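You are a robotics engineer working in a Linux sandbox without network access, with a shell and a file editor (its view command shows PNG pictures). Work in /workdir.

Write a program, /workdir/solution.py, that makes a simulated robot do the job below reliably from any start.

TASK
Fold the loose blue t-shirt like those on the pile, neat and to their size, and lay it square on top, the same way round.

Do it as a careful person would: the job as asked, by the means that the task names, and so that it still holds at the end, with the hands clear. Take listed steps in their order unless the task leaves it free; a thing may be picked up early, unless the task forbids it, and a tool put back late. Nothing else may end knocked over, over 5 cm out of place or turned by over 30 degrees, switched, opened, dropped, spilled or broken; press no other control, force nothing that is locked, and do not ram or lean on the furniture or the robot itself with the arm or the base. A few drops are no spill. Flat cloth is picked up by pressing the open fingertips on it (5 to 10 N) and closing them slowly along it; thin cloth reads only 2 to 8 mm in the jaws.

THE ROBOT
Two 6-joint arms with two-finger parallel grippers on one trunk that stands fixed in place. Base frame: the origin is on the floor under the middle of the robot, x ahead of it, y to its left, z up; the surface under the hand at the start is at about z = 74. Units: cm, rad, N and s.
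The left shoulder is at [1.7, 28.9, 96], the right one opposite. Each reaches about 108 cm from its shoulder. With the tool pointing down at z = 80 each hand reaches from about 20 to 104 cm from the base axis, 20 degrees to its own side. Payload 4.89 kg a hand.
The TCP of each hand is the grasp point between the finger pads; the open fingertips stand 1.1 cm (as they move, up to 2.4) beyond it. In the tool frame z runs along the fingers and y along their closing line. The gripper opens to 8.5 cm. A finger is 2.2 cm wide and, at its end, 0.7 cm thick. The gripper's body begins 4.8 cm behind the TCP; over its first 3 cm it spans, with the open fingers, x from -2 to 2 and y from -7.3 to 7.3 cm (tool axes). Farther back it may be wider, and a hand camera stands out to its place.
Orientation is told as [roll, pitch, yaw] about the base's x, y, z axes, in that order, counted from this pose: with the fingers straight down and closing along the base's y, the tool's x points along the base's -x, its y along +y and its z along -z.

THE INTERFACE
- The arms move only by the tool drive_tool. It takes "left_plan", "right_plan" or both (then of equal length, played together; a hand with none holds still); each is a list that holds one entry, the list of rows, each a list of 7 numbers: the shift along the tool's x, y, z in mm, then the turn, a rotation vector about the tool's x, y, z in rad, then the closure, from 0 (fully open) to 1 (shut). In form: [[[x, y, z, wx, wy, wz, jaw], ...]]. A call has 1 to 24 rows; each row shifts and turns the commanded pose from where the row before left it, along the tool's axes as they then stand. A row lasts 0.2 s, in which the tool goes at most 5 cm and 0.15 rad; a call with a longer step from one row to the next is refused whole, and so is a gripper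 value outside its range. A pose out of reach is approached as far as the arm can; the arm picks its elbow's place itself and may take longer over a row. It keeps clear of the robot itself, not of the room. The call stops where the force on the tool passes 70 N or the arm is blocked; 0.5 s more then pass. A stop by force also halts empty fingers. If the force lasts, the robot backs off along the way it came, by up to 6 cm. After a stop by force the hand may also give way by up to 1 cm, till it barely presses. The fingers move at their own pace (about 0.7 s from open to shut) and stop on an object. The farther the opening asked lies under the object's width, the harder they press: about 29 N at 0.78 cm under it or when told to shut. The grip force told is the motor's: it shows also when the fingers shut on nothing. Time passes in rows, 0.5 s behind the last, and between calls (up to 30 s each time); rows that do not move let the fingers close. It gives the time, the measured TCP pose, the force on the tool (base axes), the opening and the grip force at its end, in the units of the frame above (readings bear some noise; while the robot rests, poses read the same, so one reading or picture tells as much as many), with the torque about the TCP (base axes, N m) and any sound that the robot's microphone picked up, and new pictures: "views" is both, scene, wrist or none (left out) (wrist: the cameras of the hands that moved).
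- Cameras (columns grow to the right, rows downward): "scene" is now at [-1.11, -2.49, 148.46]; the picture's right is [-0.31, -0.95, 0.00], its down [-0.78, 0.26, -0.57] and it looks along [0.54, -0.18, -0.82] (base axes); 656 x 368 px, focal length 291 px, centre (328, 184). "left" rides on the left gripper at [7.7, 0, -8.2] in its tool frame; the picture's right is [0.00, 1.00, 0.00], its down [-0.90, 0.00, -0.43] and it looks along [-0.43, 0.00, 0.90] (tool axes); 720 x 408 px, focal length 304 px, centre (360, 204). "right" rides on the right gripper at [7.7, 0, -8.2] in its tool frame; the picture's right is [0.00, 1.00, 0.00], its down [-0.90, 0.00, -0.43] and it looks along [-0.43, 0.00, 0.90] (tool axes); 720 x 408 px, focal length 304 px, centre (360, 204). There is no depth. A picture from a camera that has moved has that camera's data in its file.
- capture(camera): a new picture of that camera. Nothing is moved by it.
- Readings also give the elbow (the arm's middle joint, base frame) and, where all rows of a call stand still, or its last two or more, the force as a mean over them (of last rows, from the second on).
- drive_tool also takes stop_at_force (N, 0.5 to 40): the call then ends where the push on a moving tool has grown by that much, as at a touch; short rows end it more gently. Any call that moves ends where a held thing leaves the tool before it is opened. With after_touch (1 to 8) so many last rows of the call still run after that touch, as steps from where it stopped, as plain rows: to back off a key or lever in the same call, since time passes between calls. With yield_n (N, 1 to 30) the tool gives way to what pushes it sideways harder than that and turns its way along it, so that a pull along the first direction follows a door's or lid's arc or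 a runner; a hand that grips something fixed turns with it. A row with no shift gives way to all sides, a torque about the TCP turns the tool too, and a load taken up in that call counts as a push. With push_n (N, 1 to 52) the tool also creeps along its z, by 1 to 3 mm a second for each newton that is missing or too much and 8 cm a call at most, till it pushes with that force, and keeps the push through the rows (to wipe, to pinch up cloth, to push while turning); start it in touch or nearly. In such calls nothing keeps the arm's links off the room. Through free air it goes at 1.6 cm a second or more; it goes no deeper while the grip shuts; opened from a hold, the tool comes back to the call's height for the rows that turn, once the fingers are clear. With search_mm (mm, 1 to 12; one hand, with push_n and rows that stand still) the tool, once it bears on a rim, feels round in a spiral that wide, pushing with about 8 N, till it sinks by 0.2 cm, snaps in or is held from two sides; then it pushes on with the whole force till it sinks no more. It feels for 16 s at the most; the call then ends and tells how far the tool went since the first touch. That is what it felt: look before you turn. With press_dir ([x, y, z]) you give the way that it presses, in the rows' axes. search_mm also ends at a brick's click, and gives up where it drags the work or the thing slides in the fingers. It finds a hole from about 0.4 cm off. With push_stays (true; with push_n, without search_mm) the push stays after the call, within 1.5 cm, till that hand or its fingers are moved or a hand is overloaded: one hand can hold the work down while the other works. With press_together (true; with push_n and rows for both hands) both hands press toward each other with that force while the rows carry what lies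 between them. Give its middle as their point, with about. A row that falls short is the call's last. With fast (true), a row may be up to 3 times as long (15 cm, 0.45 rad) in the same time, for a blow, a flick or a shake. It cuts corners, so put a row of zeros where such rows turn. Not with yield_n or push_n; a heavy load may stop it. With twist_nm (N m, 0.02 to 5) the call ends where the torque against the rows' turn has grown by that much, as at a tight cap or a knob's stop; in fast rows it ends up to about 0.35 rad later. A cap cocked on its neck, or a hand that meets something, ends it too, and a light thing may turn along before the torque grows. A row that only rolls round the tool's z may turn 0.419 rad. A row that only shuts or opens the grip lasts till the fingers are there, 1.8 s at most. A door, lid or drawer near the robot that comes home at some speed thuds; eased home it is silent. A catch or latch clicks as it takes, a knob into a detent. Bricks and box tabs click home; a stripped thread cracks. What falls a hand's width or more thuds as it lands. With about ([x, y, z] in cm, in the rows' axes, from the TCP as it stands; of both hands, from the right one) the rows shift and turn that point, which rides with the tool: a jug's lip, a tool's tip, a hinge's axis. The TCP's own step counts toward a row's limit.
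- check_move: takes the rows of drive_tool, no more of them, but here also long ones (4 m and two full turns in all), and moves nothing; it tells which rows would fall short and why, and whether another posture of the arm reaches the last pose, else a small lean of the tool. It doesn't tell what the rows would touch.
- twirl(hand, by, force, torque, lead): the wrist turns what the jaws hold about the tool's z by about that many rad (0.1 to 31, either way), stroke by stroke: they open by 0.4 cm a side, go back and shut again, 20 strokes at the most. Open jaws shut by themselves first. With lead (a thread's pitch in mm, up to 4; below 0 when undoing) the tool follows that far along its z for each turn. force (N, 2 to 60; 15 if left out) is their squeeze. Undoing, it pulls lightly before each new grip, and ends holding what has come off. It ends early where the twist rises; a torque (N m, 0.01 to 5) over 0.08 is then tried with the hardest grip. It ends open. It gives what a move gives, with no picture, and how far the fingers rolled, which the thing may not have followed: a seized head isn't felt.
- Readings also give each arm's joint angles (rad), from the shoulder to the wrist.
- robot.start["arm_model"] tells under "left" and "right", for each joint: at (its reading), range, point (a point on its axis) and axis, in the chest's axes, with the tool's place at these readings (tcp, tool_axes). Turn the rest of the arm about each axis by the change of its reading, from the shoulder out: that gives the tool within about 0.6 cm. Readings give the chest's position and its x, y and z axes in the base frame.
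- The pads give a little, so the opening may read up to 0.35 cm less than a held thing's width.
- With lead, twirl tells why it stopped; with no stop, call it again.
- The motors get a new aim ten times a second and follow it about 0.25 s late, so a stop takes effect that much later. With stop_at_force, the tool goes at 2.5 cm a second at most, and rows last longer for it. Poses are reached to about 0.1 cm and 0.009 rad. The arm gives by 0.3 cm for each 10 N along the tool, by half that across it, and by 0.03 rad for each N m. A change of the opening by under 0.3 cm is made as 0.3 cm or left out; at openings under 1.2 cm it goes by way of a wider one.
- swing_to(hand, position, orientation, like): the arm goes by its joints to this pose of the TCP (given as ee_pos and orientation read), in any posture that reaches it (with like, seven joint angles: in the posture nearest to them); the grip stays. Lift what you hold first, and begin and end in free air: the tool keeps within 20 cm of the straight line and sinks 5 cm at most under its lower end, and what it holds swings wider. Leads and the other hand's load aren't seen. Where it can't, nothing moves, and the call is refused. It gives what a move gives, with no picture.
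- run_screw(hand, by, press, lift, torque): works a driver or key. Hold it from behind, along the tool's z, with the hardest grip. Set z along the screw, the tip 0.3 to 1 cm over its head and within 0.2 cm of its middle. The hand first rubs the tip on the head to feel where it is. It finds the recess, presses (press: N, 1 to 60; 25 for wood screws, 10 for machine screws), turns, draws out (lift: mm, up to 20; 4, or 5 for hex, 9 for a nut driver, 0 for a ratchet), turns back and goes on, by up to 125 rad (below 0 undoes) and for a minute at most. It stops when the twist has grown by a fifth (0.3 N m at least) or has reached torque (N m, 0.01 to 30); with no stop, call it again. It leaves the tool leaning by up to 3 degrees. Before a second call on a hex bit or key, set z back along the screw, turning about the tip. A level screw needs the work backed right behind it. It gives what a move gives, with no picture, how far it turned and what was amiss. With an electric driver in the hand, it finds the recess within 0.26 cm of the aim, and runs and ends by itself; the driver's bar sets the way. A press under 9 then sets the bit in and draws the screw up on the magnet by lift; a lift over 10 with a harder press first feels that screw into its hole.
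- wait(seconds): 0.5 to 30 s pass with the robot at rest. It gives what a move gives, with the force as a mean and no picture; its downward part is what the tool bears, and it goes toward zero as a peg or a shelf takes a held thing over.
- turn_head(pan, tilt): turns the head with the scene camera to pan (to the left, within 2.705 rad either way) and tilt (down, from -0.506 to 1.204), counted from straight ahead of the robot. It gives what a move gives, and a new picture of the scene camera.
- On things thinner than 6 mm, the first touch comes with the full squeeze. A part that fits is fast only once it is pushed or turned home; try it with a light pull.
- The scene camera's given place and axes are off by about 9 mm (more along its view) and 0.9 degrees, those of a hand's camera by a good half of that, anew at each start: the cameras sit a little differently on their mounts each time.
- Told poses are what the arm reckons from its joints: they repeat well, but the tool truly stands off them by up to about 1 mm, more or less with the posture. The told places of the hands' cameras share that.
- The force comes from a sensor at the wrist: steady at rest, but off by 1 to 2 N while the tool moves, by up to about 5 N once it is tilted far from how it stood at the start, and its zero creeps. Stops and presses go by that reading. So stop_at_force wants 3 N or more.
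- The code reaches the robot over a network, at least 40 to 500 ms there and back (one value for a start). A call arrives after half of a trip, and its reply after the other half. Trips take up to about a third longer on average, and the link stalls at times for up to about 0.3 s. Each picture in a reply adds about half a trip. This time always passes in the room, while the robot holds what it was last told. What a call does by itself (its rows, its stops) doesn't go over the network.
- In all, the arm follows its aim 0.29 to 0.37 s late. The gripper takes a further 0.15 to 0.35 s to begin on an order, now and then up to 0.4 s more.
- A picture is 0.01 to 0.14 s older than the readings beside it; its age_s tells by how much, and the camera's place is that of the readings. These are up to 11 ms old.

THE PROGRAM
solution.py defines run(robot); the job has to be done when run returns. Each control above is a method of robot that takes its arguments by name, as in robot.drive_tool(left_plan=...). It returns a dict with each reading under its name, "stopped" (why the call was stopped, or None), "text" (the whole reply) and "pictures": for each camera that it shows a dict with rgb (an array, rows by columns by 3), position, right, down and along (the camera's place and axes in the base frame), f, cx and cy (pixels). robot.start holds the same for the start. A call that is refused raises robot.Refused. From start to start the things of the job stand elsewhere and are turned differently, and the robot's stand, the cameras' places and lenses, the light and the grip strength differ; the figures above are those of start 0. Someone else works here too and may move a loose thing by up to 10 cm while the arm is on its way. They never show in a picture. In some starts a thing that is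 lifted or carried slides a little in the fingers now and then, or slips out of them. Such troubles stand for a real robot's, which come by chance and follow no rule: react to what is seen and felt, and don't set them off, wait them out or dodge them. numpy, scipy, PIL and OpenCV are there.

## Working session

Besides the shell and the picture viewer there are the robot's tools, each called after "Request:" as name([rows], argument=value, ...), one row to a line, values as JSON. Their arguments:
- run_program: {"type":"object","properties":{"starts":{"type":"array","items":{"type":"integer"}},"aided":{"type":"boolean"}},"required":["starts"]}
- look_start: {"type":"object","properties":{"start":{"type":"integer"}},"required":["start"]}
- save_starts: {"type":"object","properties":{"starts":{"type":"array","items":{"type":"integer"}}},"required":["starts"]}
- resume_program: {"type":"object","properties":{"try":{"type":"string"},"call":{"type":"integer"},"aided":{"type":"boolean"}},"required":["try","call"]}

Start 0 reads:
t: 0.0
left_ee_pos: [54.74, 12.14, 107.31]
left_orientation: [0.0, 0.0, 0.002]
left_contact_force: [0.0, 0.0, 0.0]
left_ft_torque: [0.0, 0.0, 0.0]
left_gripper_width: 8.52
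left_finger_force: 0.0
left_joint angles: [0.314, 0.162, 0.0, 1.573, 1.737, 1.571, 0.314]
left_elbow: [12.3, 39.21, 137.92]
right_ee_pos: [56.31, -45.67, 98.14]
right_orientation: [0.0, 0.0, 0.006]
right_contact_force: [0.0, 0.0, 0.0]
right_ft_torque: [0.0, 0.0, 0.0]
right_gripper_width: 8.52
right_finger_force: 0.1
right_joint angles: [-0.342, 0.068, 0.0, 1.925, 1.991, 1.571, -0.346]
right_elbow: [8.99, -42.31, 138.39]
chest position: [0.0, -0.01, 96.0]
chest axes: [[1.0, 0.0004, 0.0], [-0.0004, 1.0, 0.0], [0.0, 0.0, 1.0]]
head pan, tilt: [-0.321, 0.967]
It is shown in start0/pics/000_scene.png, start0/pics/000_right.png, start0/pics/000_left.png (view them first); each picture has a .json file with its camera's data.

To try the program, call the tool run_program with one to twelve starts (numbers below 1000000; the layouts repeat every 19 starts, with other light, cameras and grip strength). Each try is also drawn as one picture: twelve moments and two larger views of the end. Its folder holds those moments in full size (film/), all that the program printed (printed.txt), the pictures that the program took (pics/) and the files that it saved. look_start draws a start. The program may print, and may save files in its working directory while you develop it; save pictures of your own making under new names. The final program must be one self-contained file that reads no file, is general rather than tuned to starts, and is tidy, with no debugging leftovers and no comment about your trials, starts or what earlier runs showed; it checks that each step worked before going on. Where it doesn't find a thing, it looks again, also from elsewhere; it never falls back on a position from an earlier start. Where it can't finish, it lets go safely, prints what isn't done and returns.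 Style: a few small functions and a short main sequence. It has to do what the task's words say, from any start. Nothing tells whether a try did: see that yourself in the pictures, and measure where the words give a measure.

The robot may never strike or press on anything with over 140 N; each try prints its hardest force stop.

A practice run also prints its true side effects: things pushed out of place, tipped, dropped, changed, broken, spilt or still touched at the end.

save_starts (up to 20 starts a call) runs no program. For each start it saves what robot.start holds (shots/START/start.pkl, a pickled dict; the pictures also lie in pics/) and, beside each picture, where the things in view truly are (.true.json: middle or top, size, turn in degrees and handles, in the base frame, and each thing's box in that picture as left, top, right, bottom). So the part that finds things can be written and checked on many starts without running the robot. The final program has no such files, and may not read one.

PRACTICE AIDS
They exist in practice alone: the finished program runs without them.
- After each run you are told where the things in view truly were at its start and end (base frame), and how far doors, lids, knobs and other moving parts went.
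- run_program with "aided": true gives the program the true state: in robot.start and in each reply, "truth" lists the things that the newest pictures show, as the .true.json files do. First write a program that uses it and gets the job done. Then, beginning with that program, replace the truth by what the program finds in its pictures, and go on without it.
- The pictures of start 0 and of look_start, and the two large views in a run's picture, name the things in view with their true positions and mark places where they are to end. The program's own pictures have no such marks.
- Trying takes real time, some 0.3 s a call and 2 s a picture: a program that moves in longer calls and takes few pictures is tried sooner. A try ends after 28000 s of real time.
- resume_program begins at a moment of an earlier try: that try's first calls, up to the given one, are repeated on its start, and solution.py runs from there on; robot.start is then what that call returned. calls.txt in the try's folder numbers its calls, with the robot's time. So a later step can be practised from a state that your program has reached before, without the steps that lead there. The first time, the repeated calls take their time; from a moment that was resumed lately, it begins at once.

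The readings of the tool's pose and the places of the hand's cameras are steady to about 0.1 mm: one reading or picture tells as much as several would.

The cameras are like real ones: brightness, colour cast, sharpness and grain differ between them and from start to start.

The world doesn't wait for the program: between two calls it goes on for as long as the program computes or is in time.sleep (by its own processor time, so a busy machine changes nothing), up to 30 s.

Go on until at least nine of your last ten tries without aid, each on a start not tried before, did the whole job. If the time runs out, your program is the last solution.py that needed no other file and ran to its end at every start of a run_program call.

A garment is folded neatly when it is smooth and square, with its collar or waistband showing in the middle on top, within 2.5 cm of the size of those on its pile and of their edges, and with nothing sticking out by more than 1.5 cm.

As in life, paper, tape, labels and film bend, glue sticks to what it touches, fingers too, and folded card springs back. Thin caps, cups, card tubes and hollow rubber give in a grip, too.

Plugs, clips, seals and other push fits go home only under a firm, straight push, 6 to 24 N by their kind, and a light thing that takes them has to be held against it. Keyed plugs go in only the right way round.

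```bash
cd /workdir; ls -laR . | head -50; cat start0/pics/*.json; nproc; free -g; python3 -V
```

```text
.:
total 16
drwxr-xr-x  4 agent agent 4096 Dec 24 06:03 .
drwxr-xr-x 22 root  root  4096 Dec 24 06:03 ..
drwxr-xr-x  2 agent agent 4096 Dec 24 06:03 pics
drwxr-xr-x  3 agent agent 4096 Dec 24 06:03 start0

./pics:
total 8
drwxr-xr-x 2 agent agent 4096 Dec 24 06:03 .
drwxr-xr-x 4 agent agent 4096 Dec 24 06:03 ..

./start0:
total 12
drwxr-xr-x 3 agent agent 4096 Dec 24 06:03 .
drwxr-xr-x 4 agent agent 4096 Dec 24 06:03 ..
drwxr-xr-x 2 agent agent 4096 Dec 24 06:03 pics

./start0/pics:
total 1124
drwxr-xr-x 2 agent agent   4096 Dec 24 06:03 .
drwxr-xr-x 3 agent agent   4096 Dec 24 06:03 ..
-rw-r--r-- 1 agent agent    192 Jan  1  1970 000_left.json
-rw-r--r-- 1 agent agent 414015 Jan  1  1970 000_left.png
-rw-r--r-- 1 agent agent    190 Jan  1  1970 000_right.json
-rw-r--r-- 1 agent agent 351664 Jan  1  1970 000_right.png
-rw-r--r-- 1 agent agent    197 Jan  1  1970 000_scene.json
-rw-r--r-- 1 agent agent 359973 Jan  1  1970 000_scene.png
{"position": [47.01, 12.1, 115.4], "right": [-0.0016, 1.0, -0.0003], "down": [0.9024, 0.0016, 0.4311], "along": [0.4311, 0.0005, -0.9024], "f": 303.5, "cx": 360.0, "cy": 204.0, "age_s": 0.096}{"position": [48.57, -45.69, 106.25], "right": [-0.0054, 1.0, -0.0005], "down": [0.9028, 0.0051, 0.43], "along": [0.43, 0.002, -0.9028], "f": 303.5, "cx": 360.0, "cy": 204.0, "age_s": 0.103}{"position": [-1.11, -2.49, 148.46], "right": [-0.3149, -0.9491, 0.0], "down": [-0.7813, 0.2592, -0.5678], "along": [0.5389, -0.1788, -0.8232], "f": 291.1, "cx": 328.0, "cy": 184.0, "age_s": 0.121}2
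               total        used        free      shared  buff/cache   available
Mem:               3           0           3           0           0           3
Swap:              0           0           0
Python 3.13.15
```

View /workdir/start0/pics/000_scene.png

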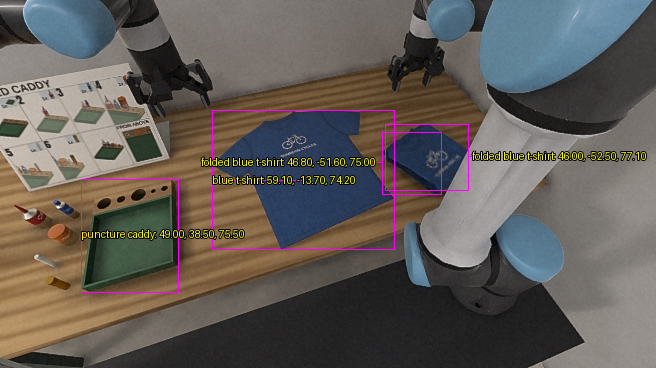

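View /workdir/start0/pics/000_right.png

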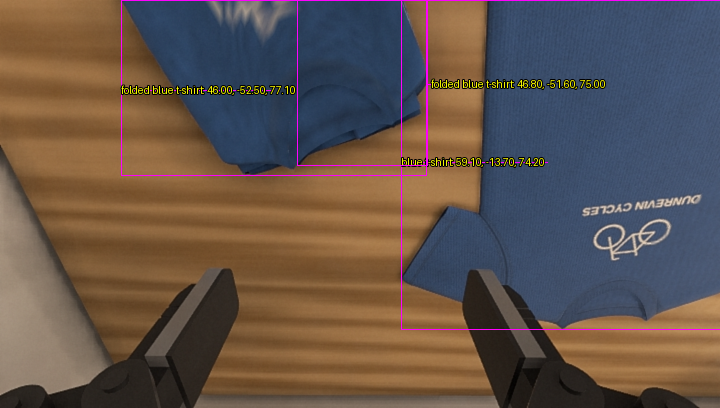

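View /workdir/start0/pics/000_left.png

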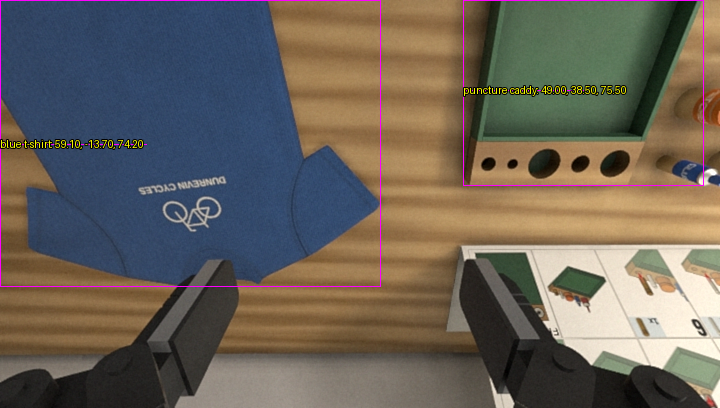

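Request:
save_starts(starts=[0,1,2,3,4,5,6,7,8,9,10,11,12,13,14,15,16,17,18])

```text
shots/0: start.pkl, pics/000_scene.true.json, pics/000_right.true.json, pics/000_left.true.json
shots/1: start.pkl, pics/000_scene.true.json, pics/000_right.true.json, pics/000_left.true.json
shots/2: start.pkl, pics/000_scene.true.json, pics/000_right.true.json, pics/000_left.true.json
shots/3: start.pkl, pics/000_scene.true.json, pics/000_right.true.json, pics/000_left.true.json
shots/4: start.pkl, pics/000_scene.true.json, pics/000_right.true.json, pics/000_left.true.json
shots/5: start.pkl, pics/000_scene.true.json, pics/000_right.true.json, pics/000_left.true.json
shots/6: start.pkl, pics/000_scene.true.json, pics/000_right.true.json, pics/000_left.true.json
shots/7: start.pkl, pics/000_scene.true.json, pics/000_right.true.json, pics/000_left.true.json
shots/8: start.pkl, pics/000_scene.true.json, pics/000_right.true.json, pics/000_left.true.json
shots/9: start.pkl, pics/000_scene.true.json, pics/000_right.true.json, pics/000_left.true.json
shots/10: start.pkl, pics/000_scene.true.json, pics/000_right.true.json, pics/000_left.true.json
shots/11: start.pkl, pics/000_scene.true.json, pics/000_right.true.json, pics/000_left.true.json
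shots/12: start.pkl, pics/000_scene.true.json, pics/000_right.true.json, pics/000_left.true.json
shots/13: start.pkl, pics/000_scene.true.json, pics/000_right.true.json, pics/000_left.true.json
shots/14: start.pkl, pics/000_scene.true.json, pics/000_right.true.json, pics/000_left.true.json
shots/15: start.pkl, pics/000_scene.true.json, pics/000_right.true.json, pics/000_left.true.json
shots/16: start.pkl, pics/000_scene.true.json, pics/000_right.true.json, pics/000_left.true.json
shots/17: start.pkl, pics/000_scene.true.json, pics/000_right.true.json, pics/000_left.true.json
shots/18: start.pkl, pics/000_scene.true.json, pics/000_right.true.json, pics/000_left.true.json
```

```bash
cd /workdir; ls -R shots/0; cat shots/0/pics/*.true.json; python3 -c "
import pickle
d=pickle.load(open('shots/0/start.pkl','rb'))
for k,v in d.items():
    if k=='pictures':
        for c,p in v.items(): print(c,{a:(b if a!='rgb' else b.shape) for a,b in p.items()})
    else: print(k,':',v)
"; pip list 2>/dev/null; which gcc g++ cc
```

```text
shots/0:
pics
start.pkl

shots/0/pics:
000_left.json
000_left.png
000_left.true.json
000_right.json
000_right.png
000_right.true.json
000_scene.json
000_scene.png
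000_scene.true.json
{"time_s": 0.0, "things": [{"name": "blue t-shirt", "centre": [59.1, -13.7, 74.2], "corners": [[30.8, 0.8, 74.2], [35.9, -35.3, 74.3], [75.5, -39.1, 74.3], [67.8, 15.3, 74.3]], "top_z": 74.8, "own_corners": [[30.8, 0.8, 74.2], [35.9, -35.3, 74.3], [75.5, -39.1, 74.3], [67.8, 15.3, 74.3]], "lies_open": 1.0, "neck": [81.3, -10.5, 74.2], "box": [0, 0, 380, 286]}, {"name": "folded blue t-shirt", "centre": [46.0, -52.5, 77.1], "size": [21.5, 24.4, 2.1], "yaw": -66.0, "tilt": 0, "foot_top_z": [76.1, 78.1]}, {"name": "folded blue t-shirt", "centre": [46.8, -51.6, 75.0], "size": [21.5, 24.4, 2.1], "yaw": -69.0, "tilt": 0, "foot_top_z": [73.8, 76.2]}, {"name": "puncture caddy", "centre": [49.0, 38.5, 75.5], "size": [21.6, 27.6, 3.0], "yaw": -90.0, "tilt": 0, "foot_top_z": [74.0, 77.0], "box": [463, 0, 703, 185]}]}{"time_s": 0.0, "things": [{"name": "blue t-shirt", "centre": [59.1, -13.7, 74.2], "corners": [[30.8, 0.8, 74.2], [35.9, -35.3, 74.3], [75.5, -39.1, 74.3], [67.8, 15.3, 74.3]], "top_z": 74.8, "own_corners": [[30.8, 0.8, 74.2], [35.9, -35.3, 74.3], [75.5, -39.1, 74.3], [67.8, 15.3, 74.3]], "lies_open": 1.0, "neck": [81.3, -10.5, 74.2], "box": [401, 0, 720, 329]}, {"name": "folded blue t-shirt", "centre": [46.0, -52.5, 77.1], "size": [21.5, 24.4, 2.1], "yaw": -66.0, "tilt": 0, "foot_top_z": [76.1, 78.1], "box": [121, 0, 426, 175]}, {"name": "folded blue t-shirt", "centre": [46.8, -51.6, 75.0], "size": [21.5, 24.4, 2.1], "yaw": -69.0, "tilt": 0, "foot_top_z": [73.8, 76.2], "box": [297, 0, 427, 165]}, {"name": "puncture caddy", "centre": [49.0, 38.5, 75.5], "size": [21.6, 27.6, 3.0], "yaw": -90.0, "tilt": 0, "foot_top_z": [74.0, 77.0]}]}{"time_s": 0.0, "things": [{"name": "blue t-shirt", "centre": [59.1, -13.7, 74.2], "corners": [[30.8, 0.8, 74.2], [35.9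, -35.3, 74.3], [75.5, -39.1, 74.3], [67.8, 15.3, 74.3]], "top_z": 74.8, "own_corners": [[30.8, 0.8, 74.2], [35.9, -35.3, 74.3], [75.5, -39.1, 74.3], [67.8, 15.3, 74.3]], "lies_open": 1.0, "neck": [81.3, -10.5, 74.2], "box": [212, 110, 394, 249]}, {"name": "folded blue t-shirt", "centre": [46.0, -52.5, 77.1], "size": [21.5, 24.4, 2.1], "yaw": -66.0, "tilt": 0, "foot_top_z": [76.1, 78.1], "box": [385, 124, 468, 190]}, {"name": "folded blue t-shirt", "centre": [46.8, -51.6, 75.0], "size": [21.5, 24.4, 2.1], "yaw": -69.0, "tilt": 0, "foot_top_z": [73.8, 76.2], "box": [382, 132, 441, 194]}, {"name": "puncture caddy", "centre": [49.0, 38.5, 75.5], "size": [21.6, 27.6, 3.0], "yaw": -90.0, "tilt": 0, "foot_top_z": [74.0, 77.0], "box": [81, 179, 178, 292]}]}stopped : None
text : t: 0.0
left_ee_pos: [54.74, 12.14, 107.31]
left_orientation: [0.0, 0.0, 0.002]
left_contact_force: [0.0, 0.0, 0.0]
left_ft_torque: [0.0, 0.0, 0.0]
left_gripper_width: 8.52
left_finger_force: 0.0
left_joint angles: [0.314, 0.162, 0.0, 1.573, 1.737, 1.571, 0.314]
left_elbow: [12.3, 39.21, 137.92]
right_ee_pos: [56.31, -45.67, 98.14]
right_orientation: [0.0, 0.0, 0.006]
right_contact_force: [0.0, 0.0, 0.0]
right_ft_torque: [0.0, 0.0, 0.0]
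right_gripper_width: 8.52
right_finger_force: 0.1
right_joint angles: [-0.342, 0.068, 0.0, 1.925, 1.991, 1.571, -0.346]
right_elbow: [8.99, -42.31, 138.39]
chest position: [0.0, -0.01, 96.0]
chest axes: [[1.0, 0.0004, 0.0], [-0.0004, 1.0, 0.0], [0.0, 0.0, 1.0]]
head pan, tilt: [-0.321, 0.967]
t : 0.0
left_ee_pos : [54.74, 12.14, 107.31]
left_orientation : [0.0, 0.0, 0.002]
left_contact_force : [0.0, 0.0, 0.0]
left_ft_torque : [0.0, 0.0, 0.0]
left_gripper_width : 8.52
left_finger_force : 0.0
left_joint angles : [0.314, 0.162, 0.0, 1.573, 1.737, 1.571, 0.314]
left_elbow : [12.3, 39.21, 137.92]
right_ee_pos : [56.31, -45.67, 98.14]
right_orientation : [0.0, 0.0, 0.006]
right_contact_force : [0.0, 0.0, 0.0]
right_ft_torque : [0.0, 0.0, 0.0]
right_gripper_width : 8.52
right_finger_force : 0.1
right_joint angles : [-0.342, 0.068, 0.0, 1.925, 1.991, 1.571, -0.346]
right_elbow : [8.99, -42.31, 138.39]
chest position : [0.0, -0.01, 96.0]
chest axes : [[1.0, 0.0004, 0.0], [-0.0004, 1.0, 0.0], [0.0, 0.0, 1.0]]
head pan, tilt : [-0.321, 0.967]
scene {'position': array([ -1.11,  -2.49, 148.46]), 'right': array([-0.3149, -0.9491,  0.    ]), 'down': array([-0.7813,  0.2592, -0.5678]), 'along': array([ 0.5389, -0.1788, -0.8232]), 'f': 291.1, 'cx': 328.0, 'cy': 184.0, 'age_s': 0.121, 'rgb': (368, 656, 3)}
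right {'position': array([ 48.57, -45.69, 106.25]), 'right': array([-5.4e-03,  1.0e+00, -5.0e-04]), 'down': array([0.9028, 0.0051, 0.43  ]), 'along': array([ 0.43  ,  0.002 , -0.9028]), 'f': 303.5, 'cx': 360.0, 'cy': 204.0, 'age_s': 0.103, 'rgb': (408, 720, 3)}
left {'position': array([ 47.01,  12.1 , 115.4 ]), 'right': array([-1.6e-03,  1.0e+00, -3.0e-04]), 'down': array([0.9024, 0.0016, 0.4311]), 'along': array([ 4.311e-01,  5.000e-04, -9.024e-01]), 'f': 303.5, 'cx': 360.0, 'cy': 204.0, 'age_s': 0.096, 'rgb': (408, 720, 3)}
arm_model : {'left': {'at': [0.31329, 0.16301, 0.0, 1.57289, 1.7366, 1.57045, 0.31398], 'range': [[-2.96706, 2.96706], [-1.65806, 1.95477], [0.0, 0.0], [0.03491, 2.86234], [-1.15192, 4.76475], [-2.96706, 2.96706], [-3.05433, 3.05433]], 'point': [[6.0, 42.0, 0.0], [1.75, 28.87, 0.0], [1.75, 28.87, 0.0], [12.35, 39.21, 41.94], [49.13, 27.29, 35.49], [45.22, 15.21, 35.49], [54.73, 12.12, 25.5]], 'axis': [[0.0, 0.0, -1.0], [0.3082, 0.9513, 0.0], [0.0, 0.0, 0.0], [0.3082, 0.9513, 0.0], [-0.3082, -0.9513, 0.0], [0.9513, -0.3082, 0.0007], [-0.0005, 0.0005, 1.0]], 'slides': [False, False, False, False, False, False, False], 'tcp': [54.74, 12.11, 11.29], 'tool_axes': [[-1.0, -0.0006, -0.0005], [-0.0006, 1.0, -0.0005], [0.0005, -0.0005, -1.0]]}, 'right': {'at': [-0.34156, 0.06754, 0.0, 1.9251, 1.99212, 1.57132, -0.3461], 'range': [[-2.96706, 2.96706], [-1.65806, 1.95477], [0.0, 0.0], [0.03491, 2.86234], [-1.15192, 4.76475], [-2.96706, 2.96706], [-3.05433, 3.05433]], 'point': [[6.0, -42.0, 0.0], [10.62, -29.0, 0.0], [10.62, -29.0, 0.0], [8.94, -42.3, 42.4], [42.64, -54.28, 26.35], [46.89, -42.31, 26.35], [56.31, -45.67, 16.34]], 'axis': [[0.0, 0.0, 1.0], [0.3349, 0.9422, 0.0], [0.0, 0.0, 0.0], [0.3349, 0.9422, 0.0], [-0.3349, -0.9422, 0.0], [-0.9422, 0.3349, 0.0006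], [-0.0007, -0.0004, -1.0]], 'slides': [False, False, False, False, False, False, False], 'tcp': [56.3, -45.67, 2.14], 'tool_axes': [[-1.0, -0.0045, 0.0007], [-0.0045, 1.0, -0.0004], [-0.0007, -0.0004, -1.0]]}}which: no gcc in (/usr/local/sbin:/usr/local/bin:/usr/sbin:/usr/bin:/sbin:/bin)
which: no g++ in (/usr/local/sbin:/usr/local/bin:/usr/sbin:/usr/bin:/sbin:/bin)
which: no cc in (/usr/local/sbin:/usr/local/bin:/usr/sbin:/usr/bin:/sbin:/bin)
```

```bash
cd /workdir; mkdir -p my; python3 -c "
import pickle,numpy as np,cv2
ims=[]
for s in range(19):
    d=pickle.load(open(f'shots/{s}/start.pkl','rb'))
    im=d['pictures']['scene']['rgb'][:,:,::-1].copy()
    cv2.putText(im,str(s),(10,30),0,1,(0,255,255),2)
    ims.append(im)
ims.append(ims[0]*0);ims.append(ims[0]*0)
cv2.imwrite('my/m0.png',np.vstack([np.hstack(ims[i:i+3]) for i in (0,3,6)]))
cv2.imwrite('my/m1.png',np.vstack([np.hstack(ims[i:i+3]) for i in (9,12,15,18)]))
"
```

```text
(no output)
```

View /workdir/my/m0.png

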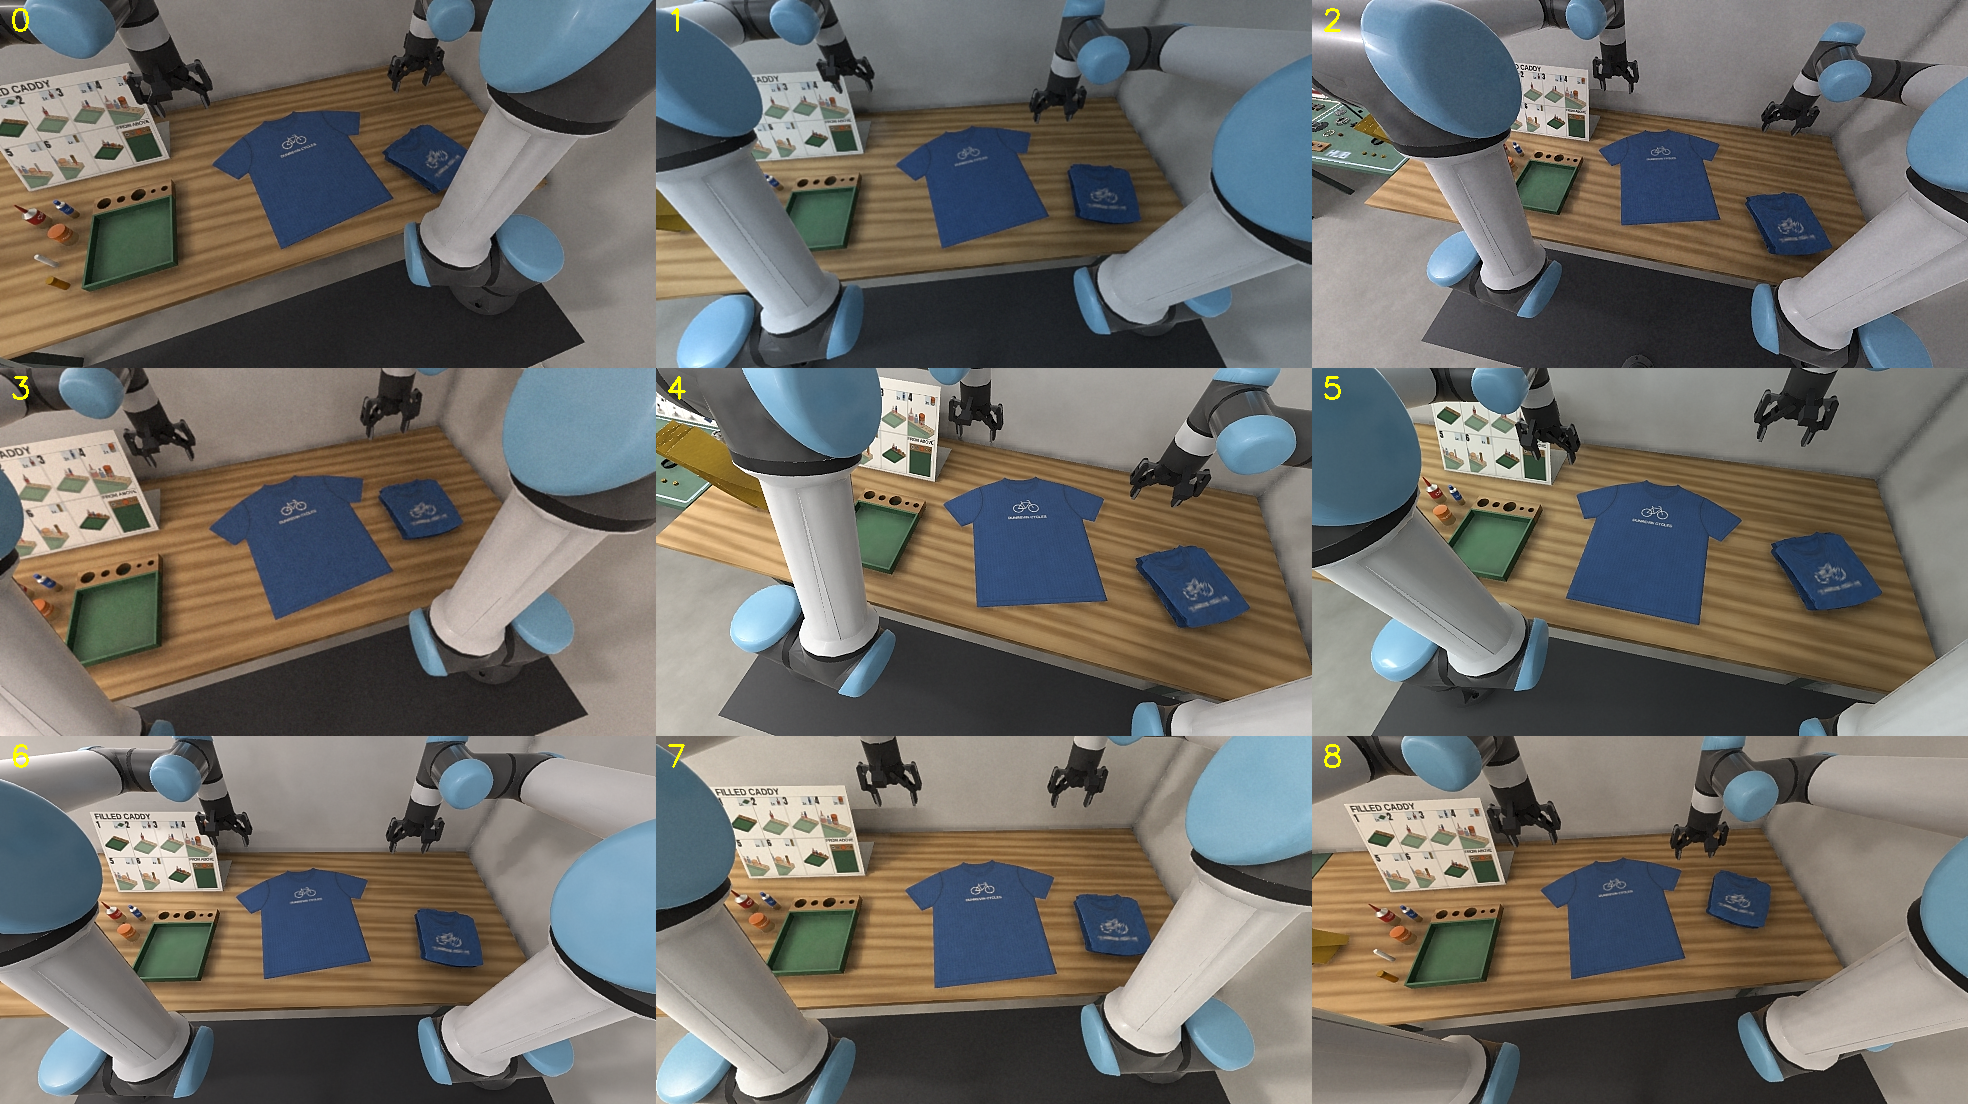

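View /workdir/my/m1.png

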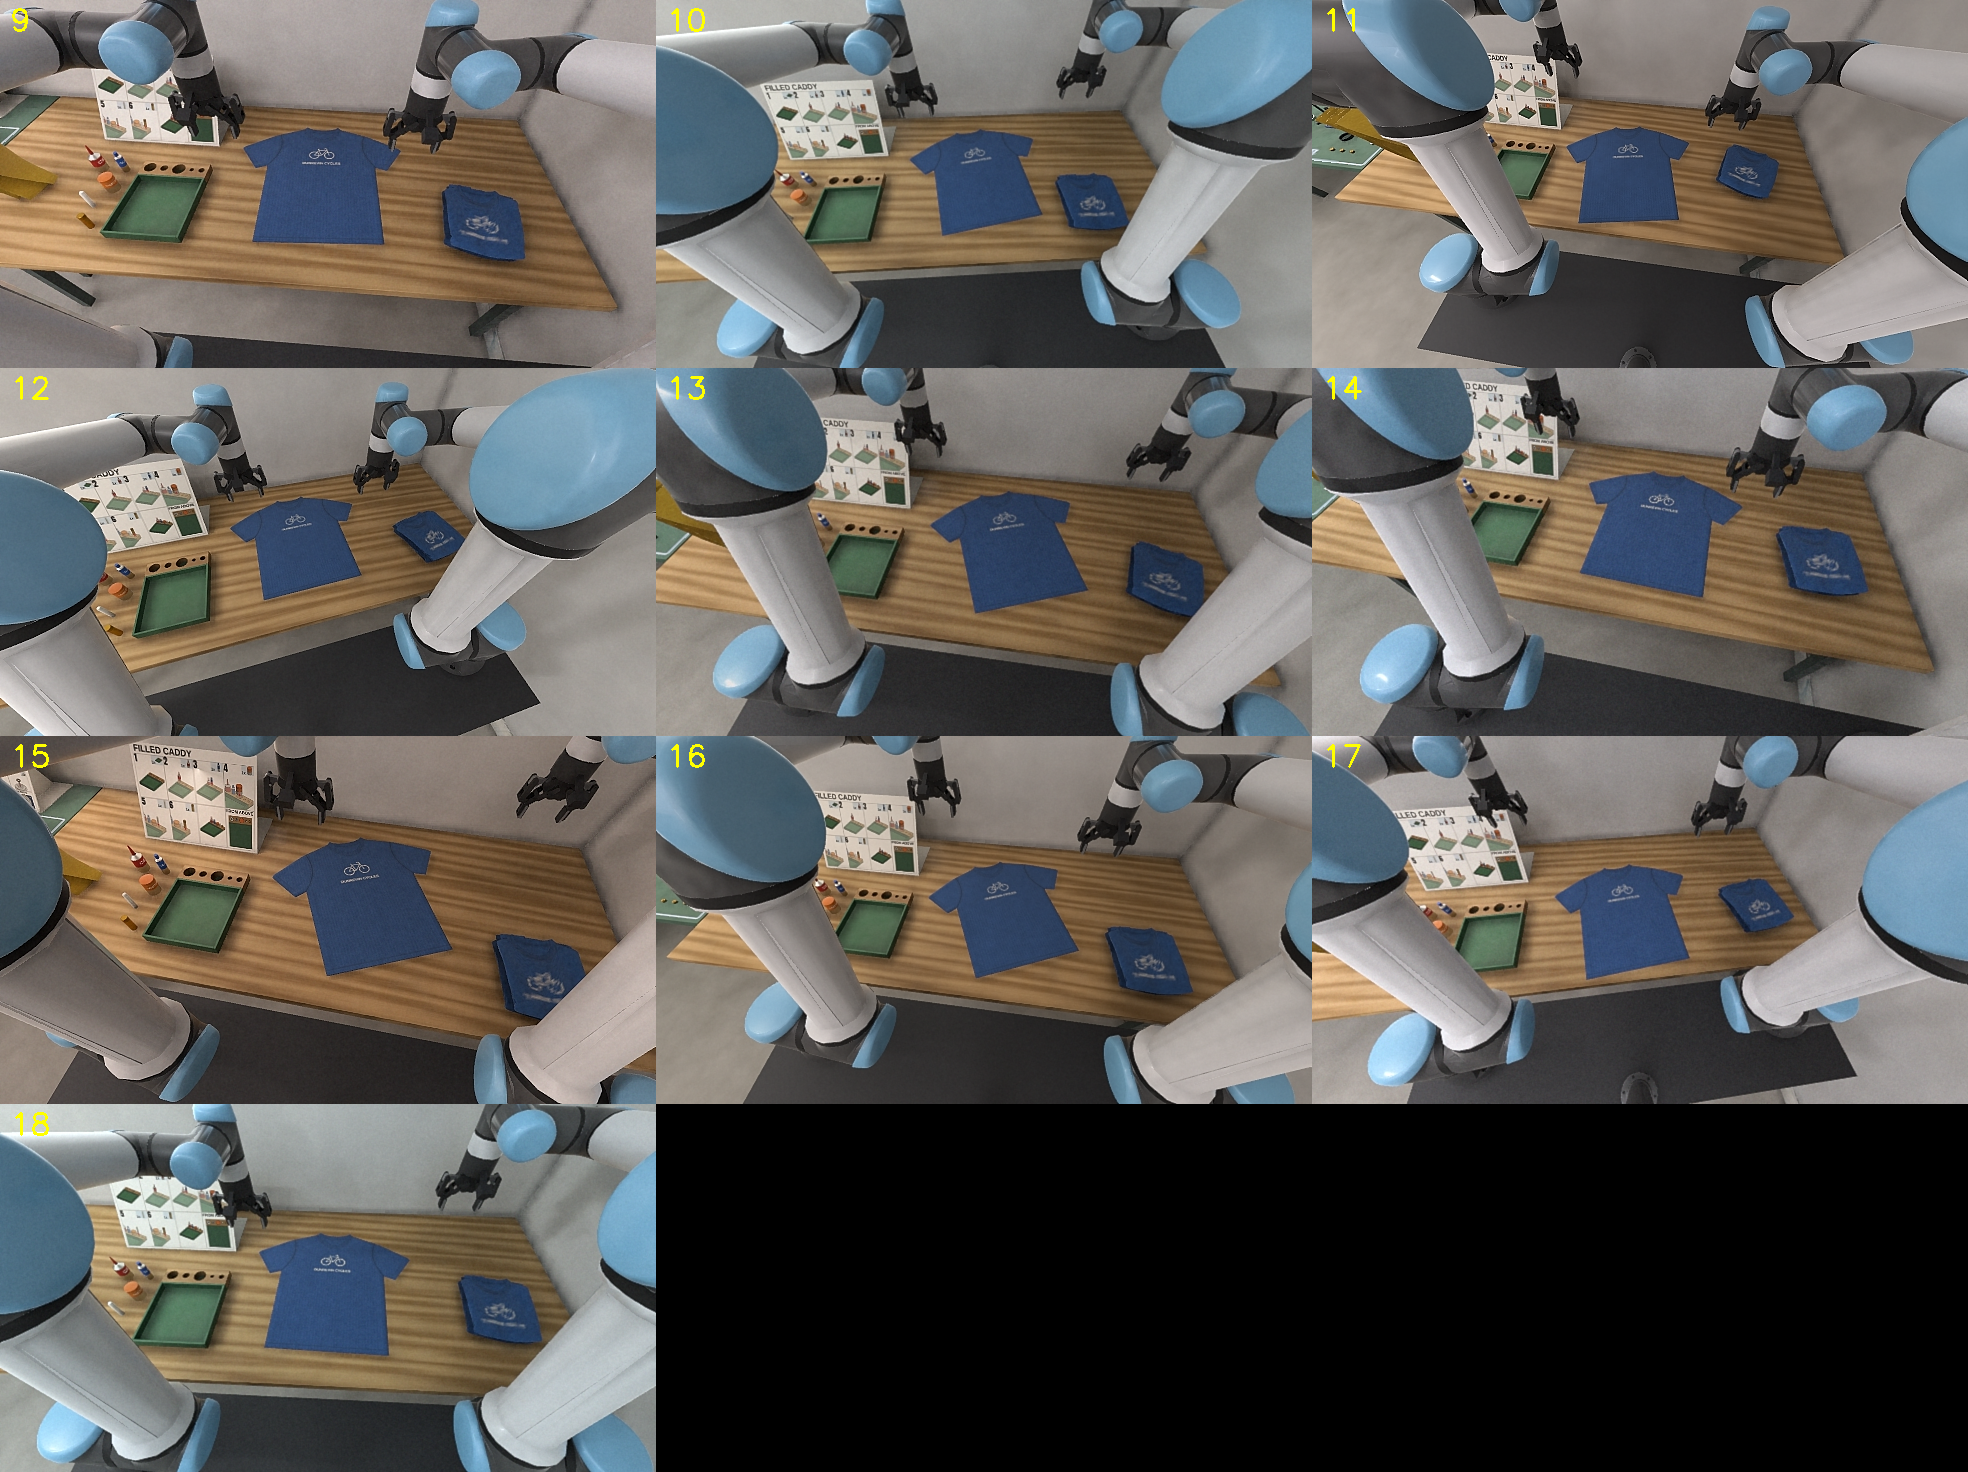

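```bash
cd /workdir; python3 -c "
import pickle,numpy as np,cv2
ims=[]
for s in range(12):
    d=pickle.load(open(f'shots/{s}/start.pkl','rb'))
    im=d['pictures']['right']['rgb'][:,:,::-1].copy()
    cv2.putText(im,str(s),(10,30),0,1,(0,255,255),2)
    ims.append(im)
cv2.imwrite('my/m0.png',np.vstack([np.hstack(ims[i:i+3]) for i in (0,3,6,9)]))
"
```

```text
(no output)
```

View /workdir/my/m0.png

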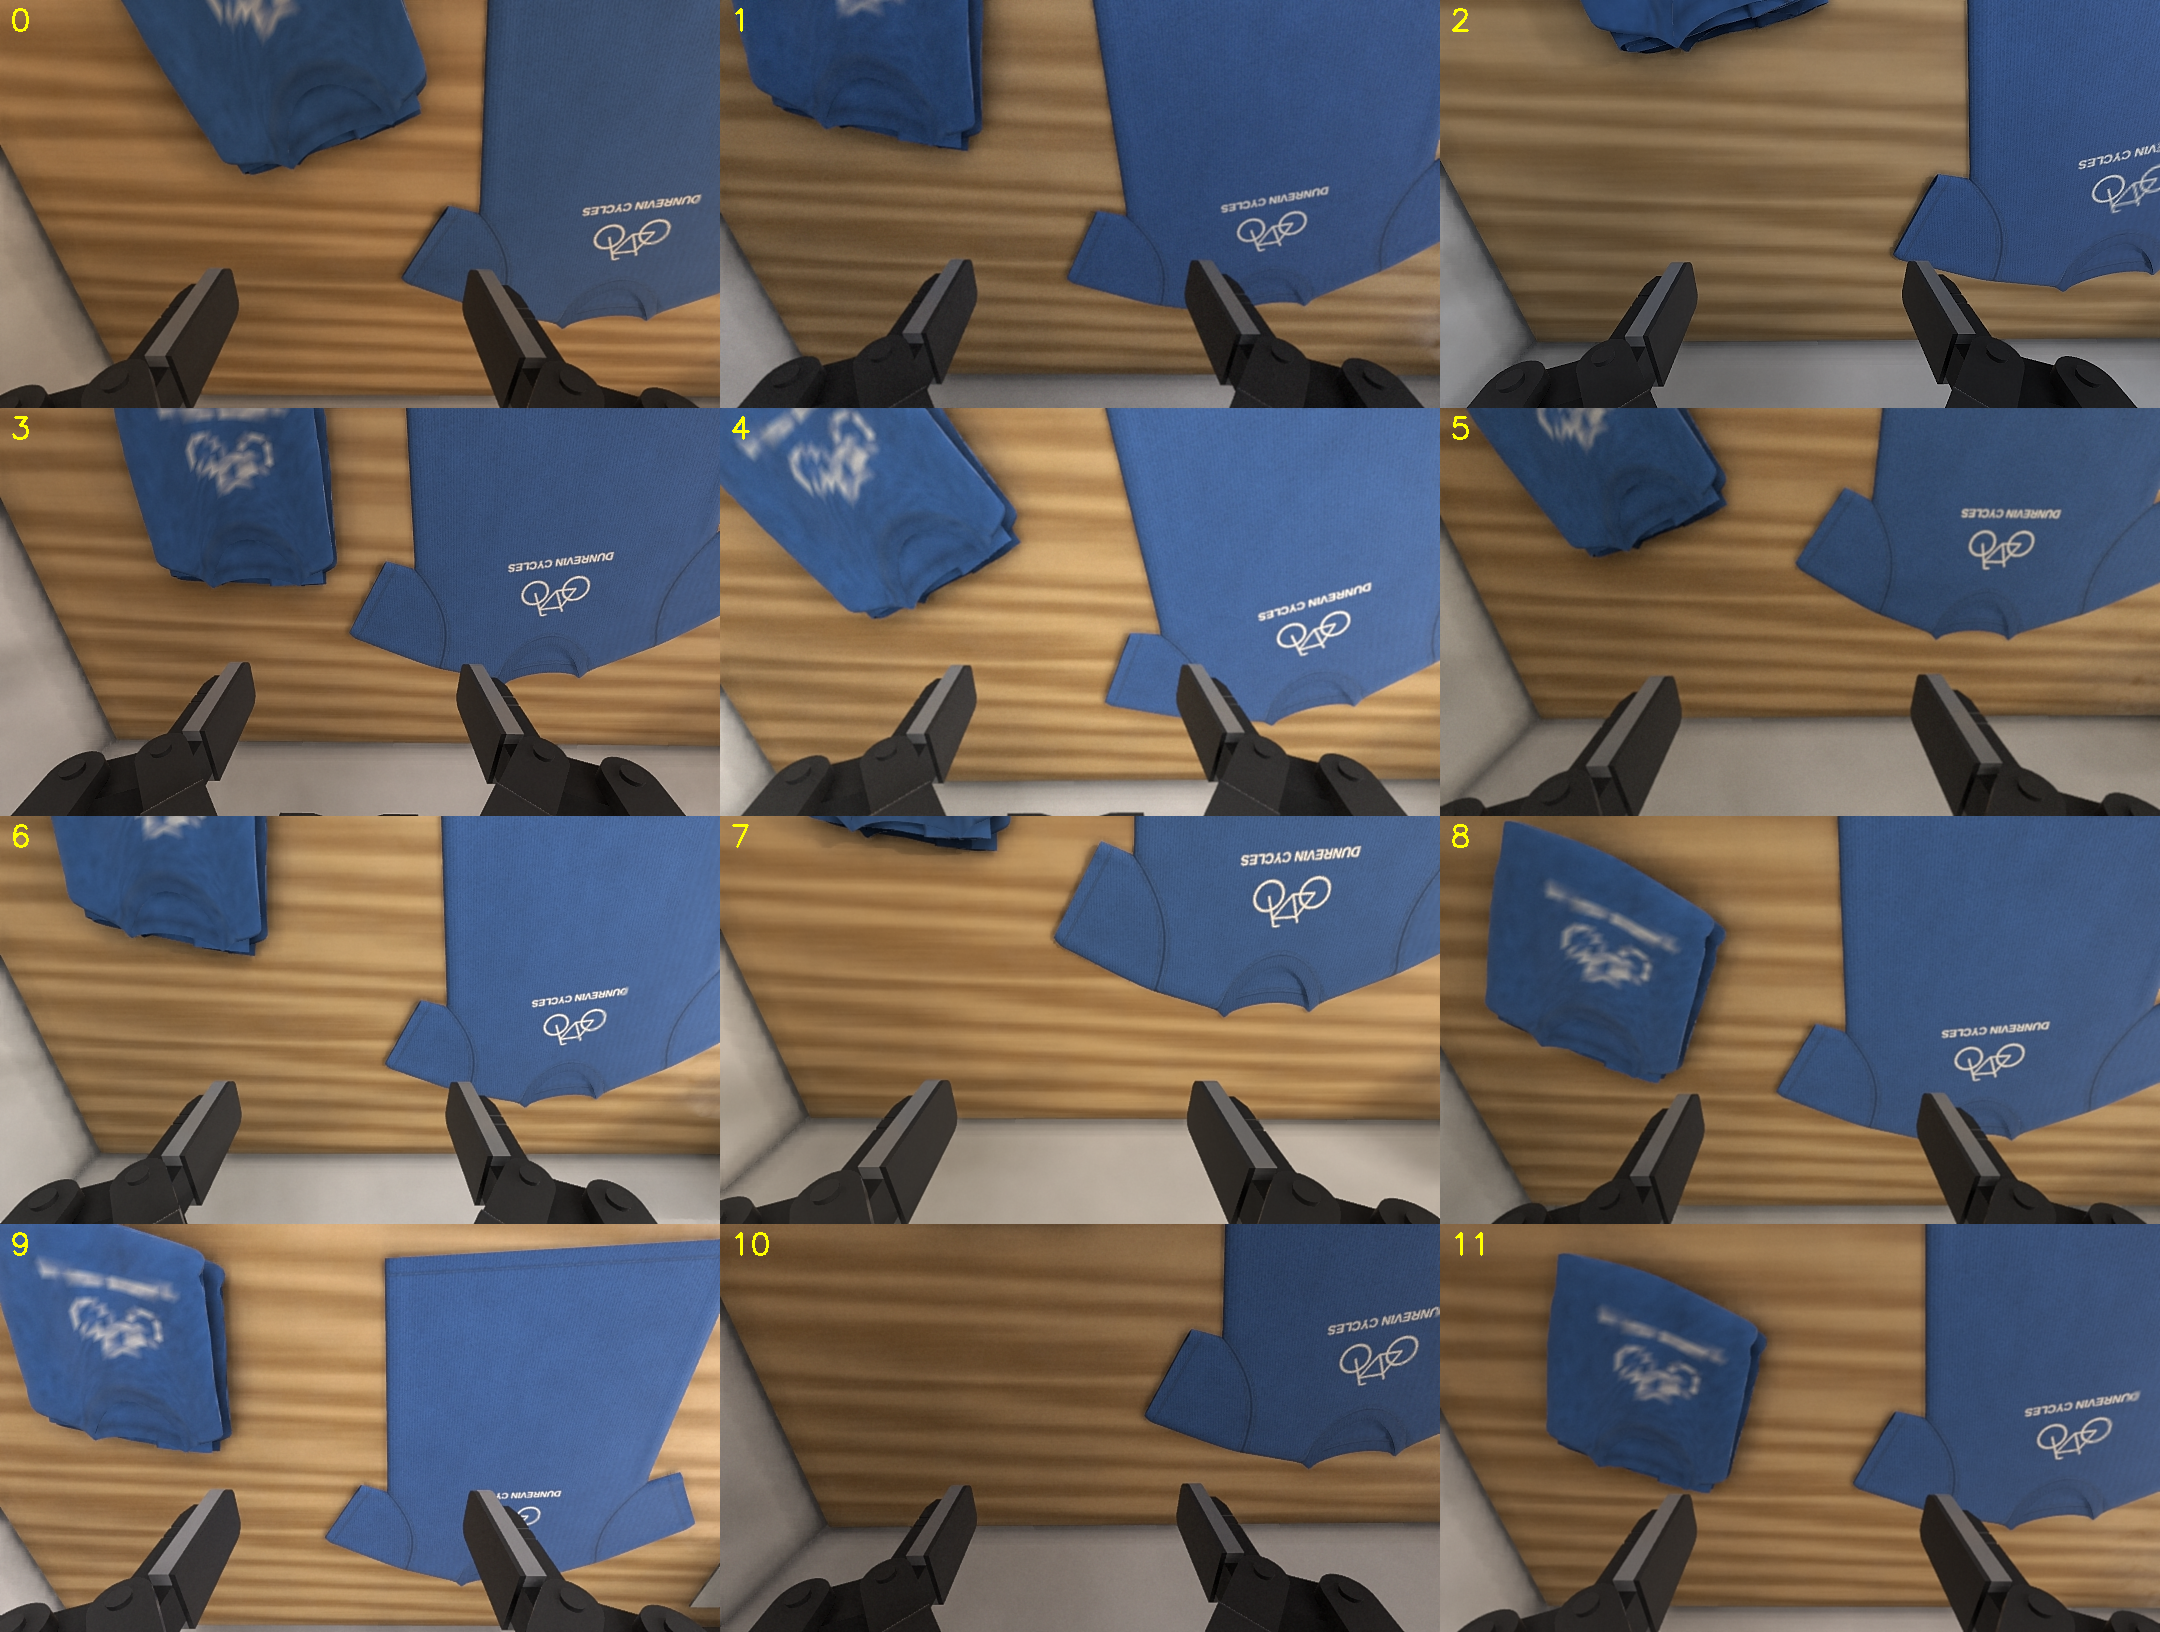

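```bash
mkdir -p /workdir/dev; cd /workdir; cat > dev/lib0.py <<'EOF'
import numpy as np, cv2, time
from scipy.spatial.transform import Rotation as Rot
np.set_printoptions(precision=2,suppress=True,linewidth=200)
R0=np.diag([-1.,1.,-1.])
HANDS=('left','right')
def rot(roll=0,pitch=0,yaw=0):
    return Rot.from_euler('xyz',[roll,pitch,yaw]).as_matrix()@R0
class Arms:
    def __init__(s,robot):
        s.r=robot; s.last=robot.start
        s.jaw={h:float(np.clip(1-robot.start[h+'_gripper_width']/8.5,0,1)) for h in HANDS}
        for h in HANDS:
            if s.jaw[h]>0.88: s.jaw[h]=1.0
        s.sync()
    def sync(s):
        s.p={h:np.array(s.last[h+'_ee_pos'],float) for h in HANDS}
        s.R={h:rot(*s.last[h+'_orientation']) for h in HANDS}
    def log(s,tag=''):
        l=s.last
        print(tag,'t=%.1f'%l['t'],'stop',l['stopped'],' | '.join('%s p%s o%s F%s w%.2f g%.0f'%(h[0],np.array(l[h+'_ee_pos']),np.array(l[h+'_orientation']),np.array(l[h+'_contact_force']),l[h+'_gripper_width'],l[h+'_finger_force']) for h in HANDS),flush=True)
    def play(s,paths,tag='',**kw):
        """paths: hand -> list of (p,R,jaw), one a row"""
        n=len(next(iter(paths.values())))
        views=kw.pop('views',None)
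        for i in range(0,n,24):
            plans={}
            for h,path in paths.items():
                rows=[]
                for p,R,j in path[i:i+24]:
                    d=s.R[h].T@(np.array(p)-s.p[h])*10
                    w=Rot.from_matrix(s.R[h].T@R).as_rotvec()
                    rows.append([*map(float,d),*map(float,w),float(j)])
                    s.p[h]=np.array(p,float); s.R[h]=R; s.jaw[h]=j
                plans[h+'_plan']=[rows]
            k=dict(kw)
            if views and i+24>=n: k['views']=views
            s.last=s.r.drive_tool(**plans,**k)
            s.log(tag)
            if s.last['stopped']:
                s.sync(); break
        return s.last
    def line(s,goals,step=4.0,turn=0.12,n=None,tag='',**kw):
        """goals: hand -> (p,R,jaw), None keeps"""
        G={}
        m=1
        for h,(p,R,j) in goals.items():
            p=s.p[h] if p is None else np.array(p,float); R=s.R[h] if R is None else R; j=s.jaw[h] if j is None else j
            w=Rot.from_matrix(s.R[h].T@R).as_rotvec()
            G[h]=(p,w,j)
            m=max(m,int(np.ceil(np.linalg.norm(p-s.p[h])/step)),int(np.ceil(np.linalg.norm(w)/turn)))
        m=max(m,n or 1)
        paths={h:[(s.p[h]+(p-s.p[h])*t,s.R[h]@Rot.from_rotvec(w*t).as_matrix(),s.jaw[h]+(j-s.jaw[h])*t) for t in np.arange(1,m+1)/m] for h,(p,w,j) in G.items()}
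        return s.play(paths,tag=tag,**kw)
def thing(rep,name):
    t=rep['truth']
    if isinstance(t,dict): t=t['things']
    return [x for x in t if x['name']==name]
EOF
cat > dev/e1.py <<'EOF'
def run(robot):
    t0=time.time()
    A=Arms(robot)
    print(robot.start['truth'])
    sh=thing(robot.start,'blue t-shirt')[0]; pl=thing(robot.start,'folded blue t-shirt')[0]
    c=np.array(sh['own_corners']); hem=(c[0]+c[1])/2; neck=np.array(sh['neck'])
    u=(neck-hem); u[2]=0; u/=np.linalg.norm(u); v=np.array([-u[1],u[0],0]); yaw=np.arctan2(u[1],u[0])
    mid=(hem+neck)/2
    pc=np.array(pl['centre'])
    A.line({'left':([mid[0]+4,mid[1]+3,112],rot(0,0.44,0),0),'right':([pc[0]+4,pc[1],100],rot(0,0.44,0),0)},views='both',tag='look')
    print(A.last['text'])
    print({k:v for k,v in A.last['pictures']['left'].items() if k!='rgb'})
    P={'left':hem+u*44+v*12,'right':hem+u*44-v*12}
    A.line({h:([*P[h][:2],78],rot(0,0,yaw),0.5) for h in HANDS},views='both',tag='above')
    for h in HANDS:
        A.line({h:([*P[h][:2],75],None,None)},step=0.5,stop_at_force=4,tag='touch')
        print(A.last['text'])
        A.line({h:(None,None,1.0)},n=12,push_n=7,tag='pinch',views='wrist')
        print(A.last['text'])
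        A.sync()
    print('real',time.time()-t0)
    A.line({h:(A.p[h]+[0,0,10],None,None) for h in HANDS},step=2,tag='lift',views='both')
    A.line({h:(A.p[h]+[0,0,20]-u*10,None,None) for h in HANDS},step=2,tag='lift',views='both')
    A.line({h:(A.p[h]+[0,0,22]-u*10,None,None) for h in HANDS},step=2,tag='lift',views='both')
    print(A.last['truth'])
    print('real',time.time()-t0)
EOF
cat dev/lib0.py dev/e1.py > solution.py
```

```text
(no output)
```

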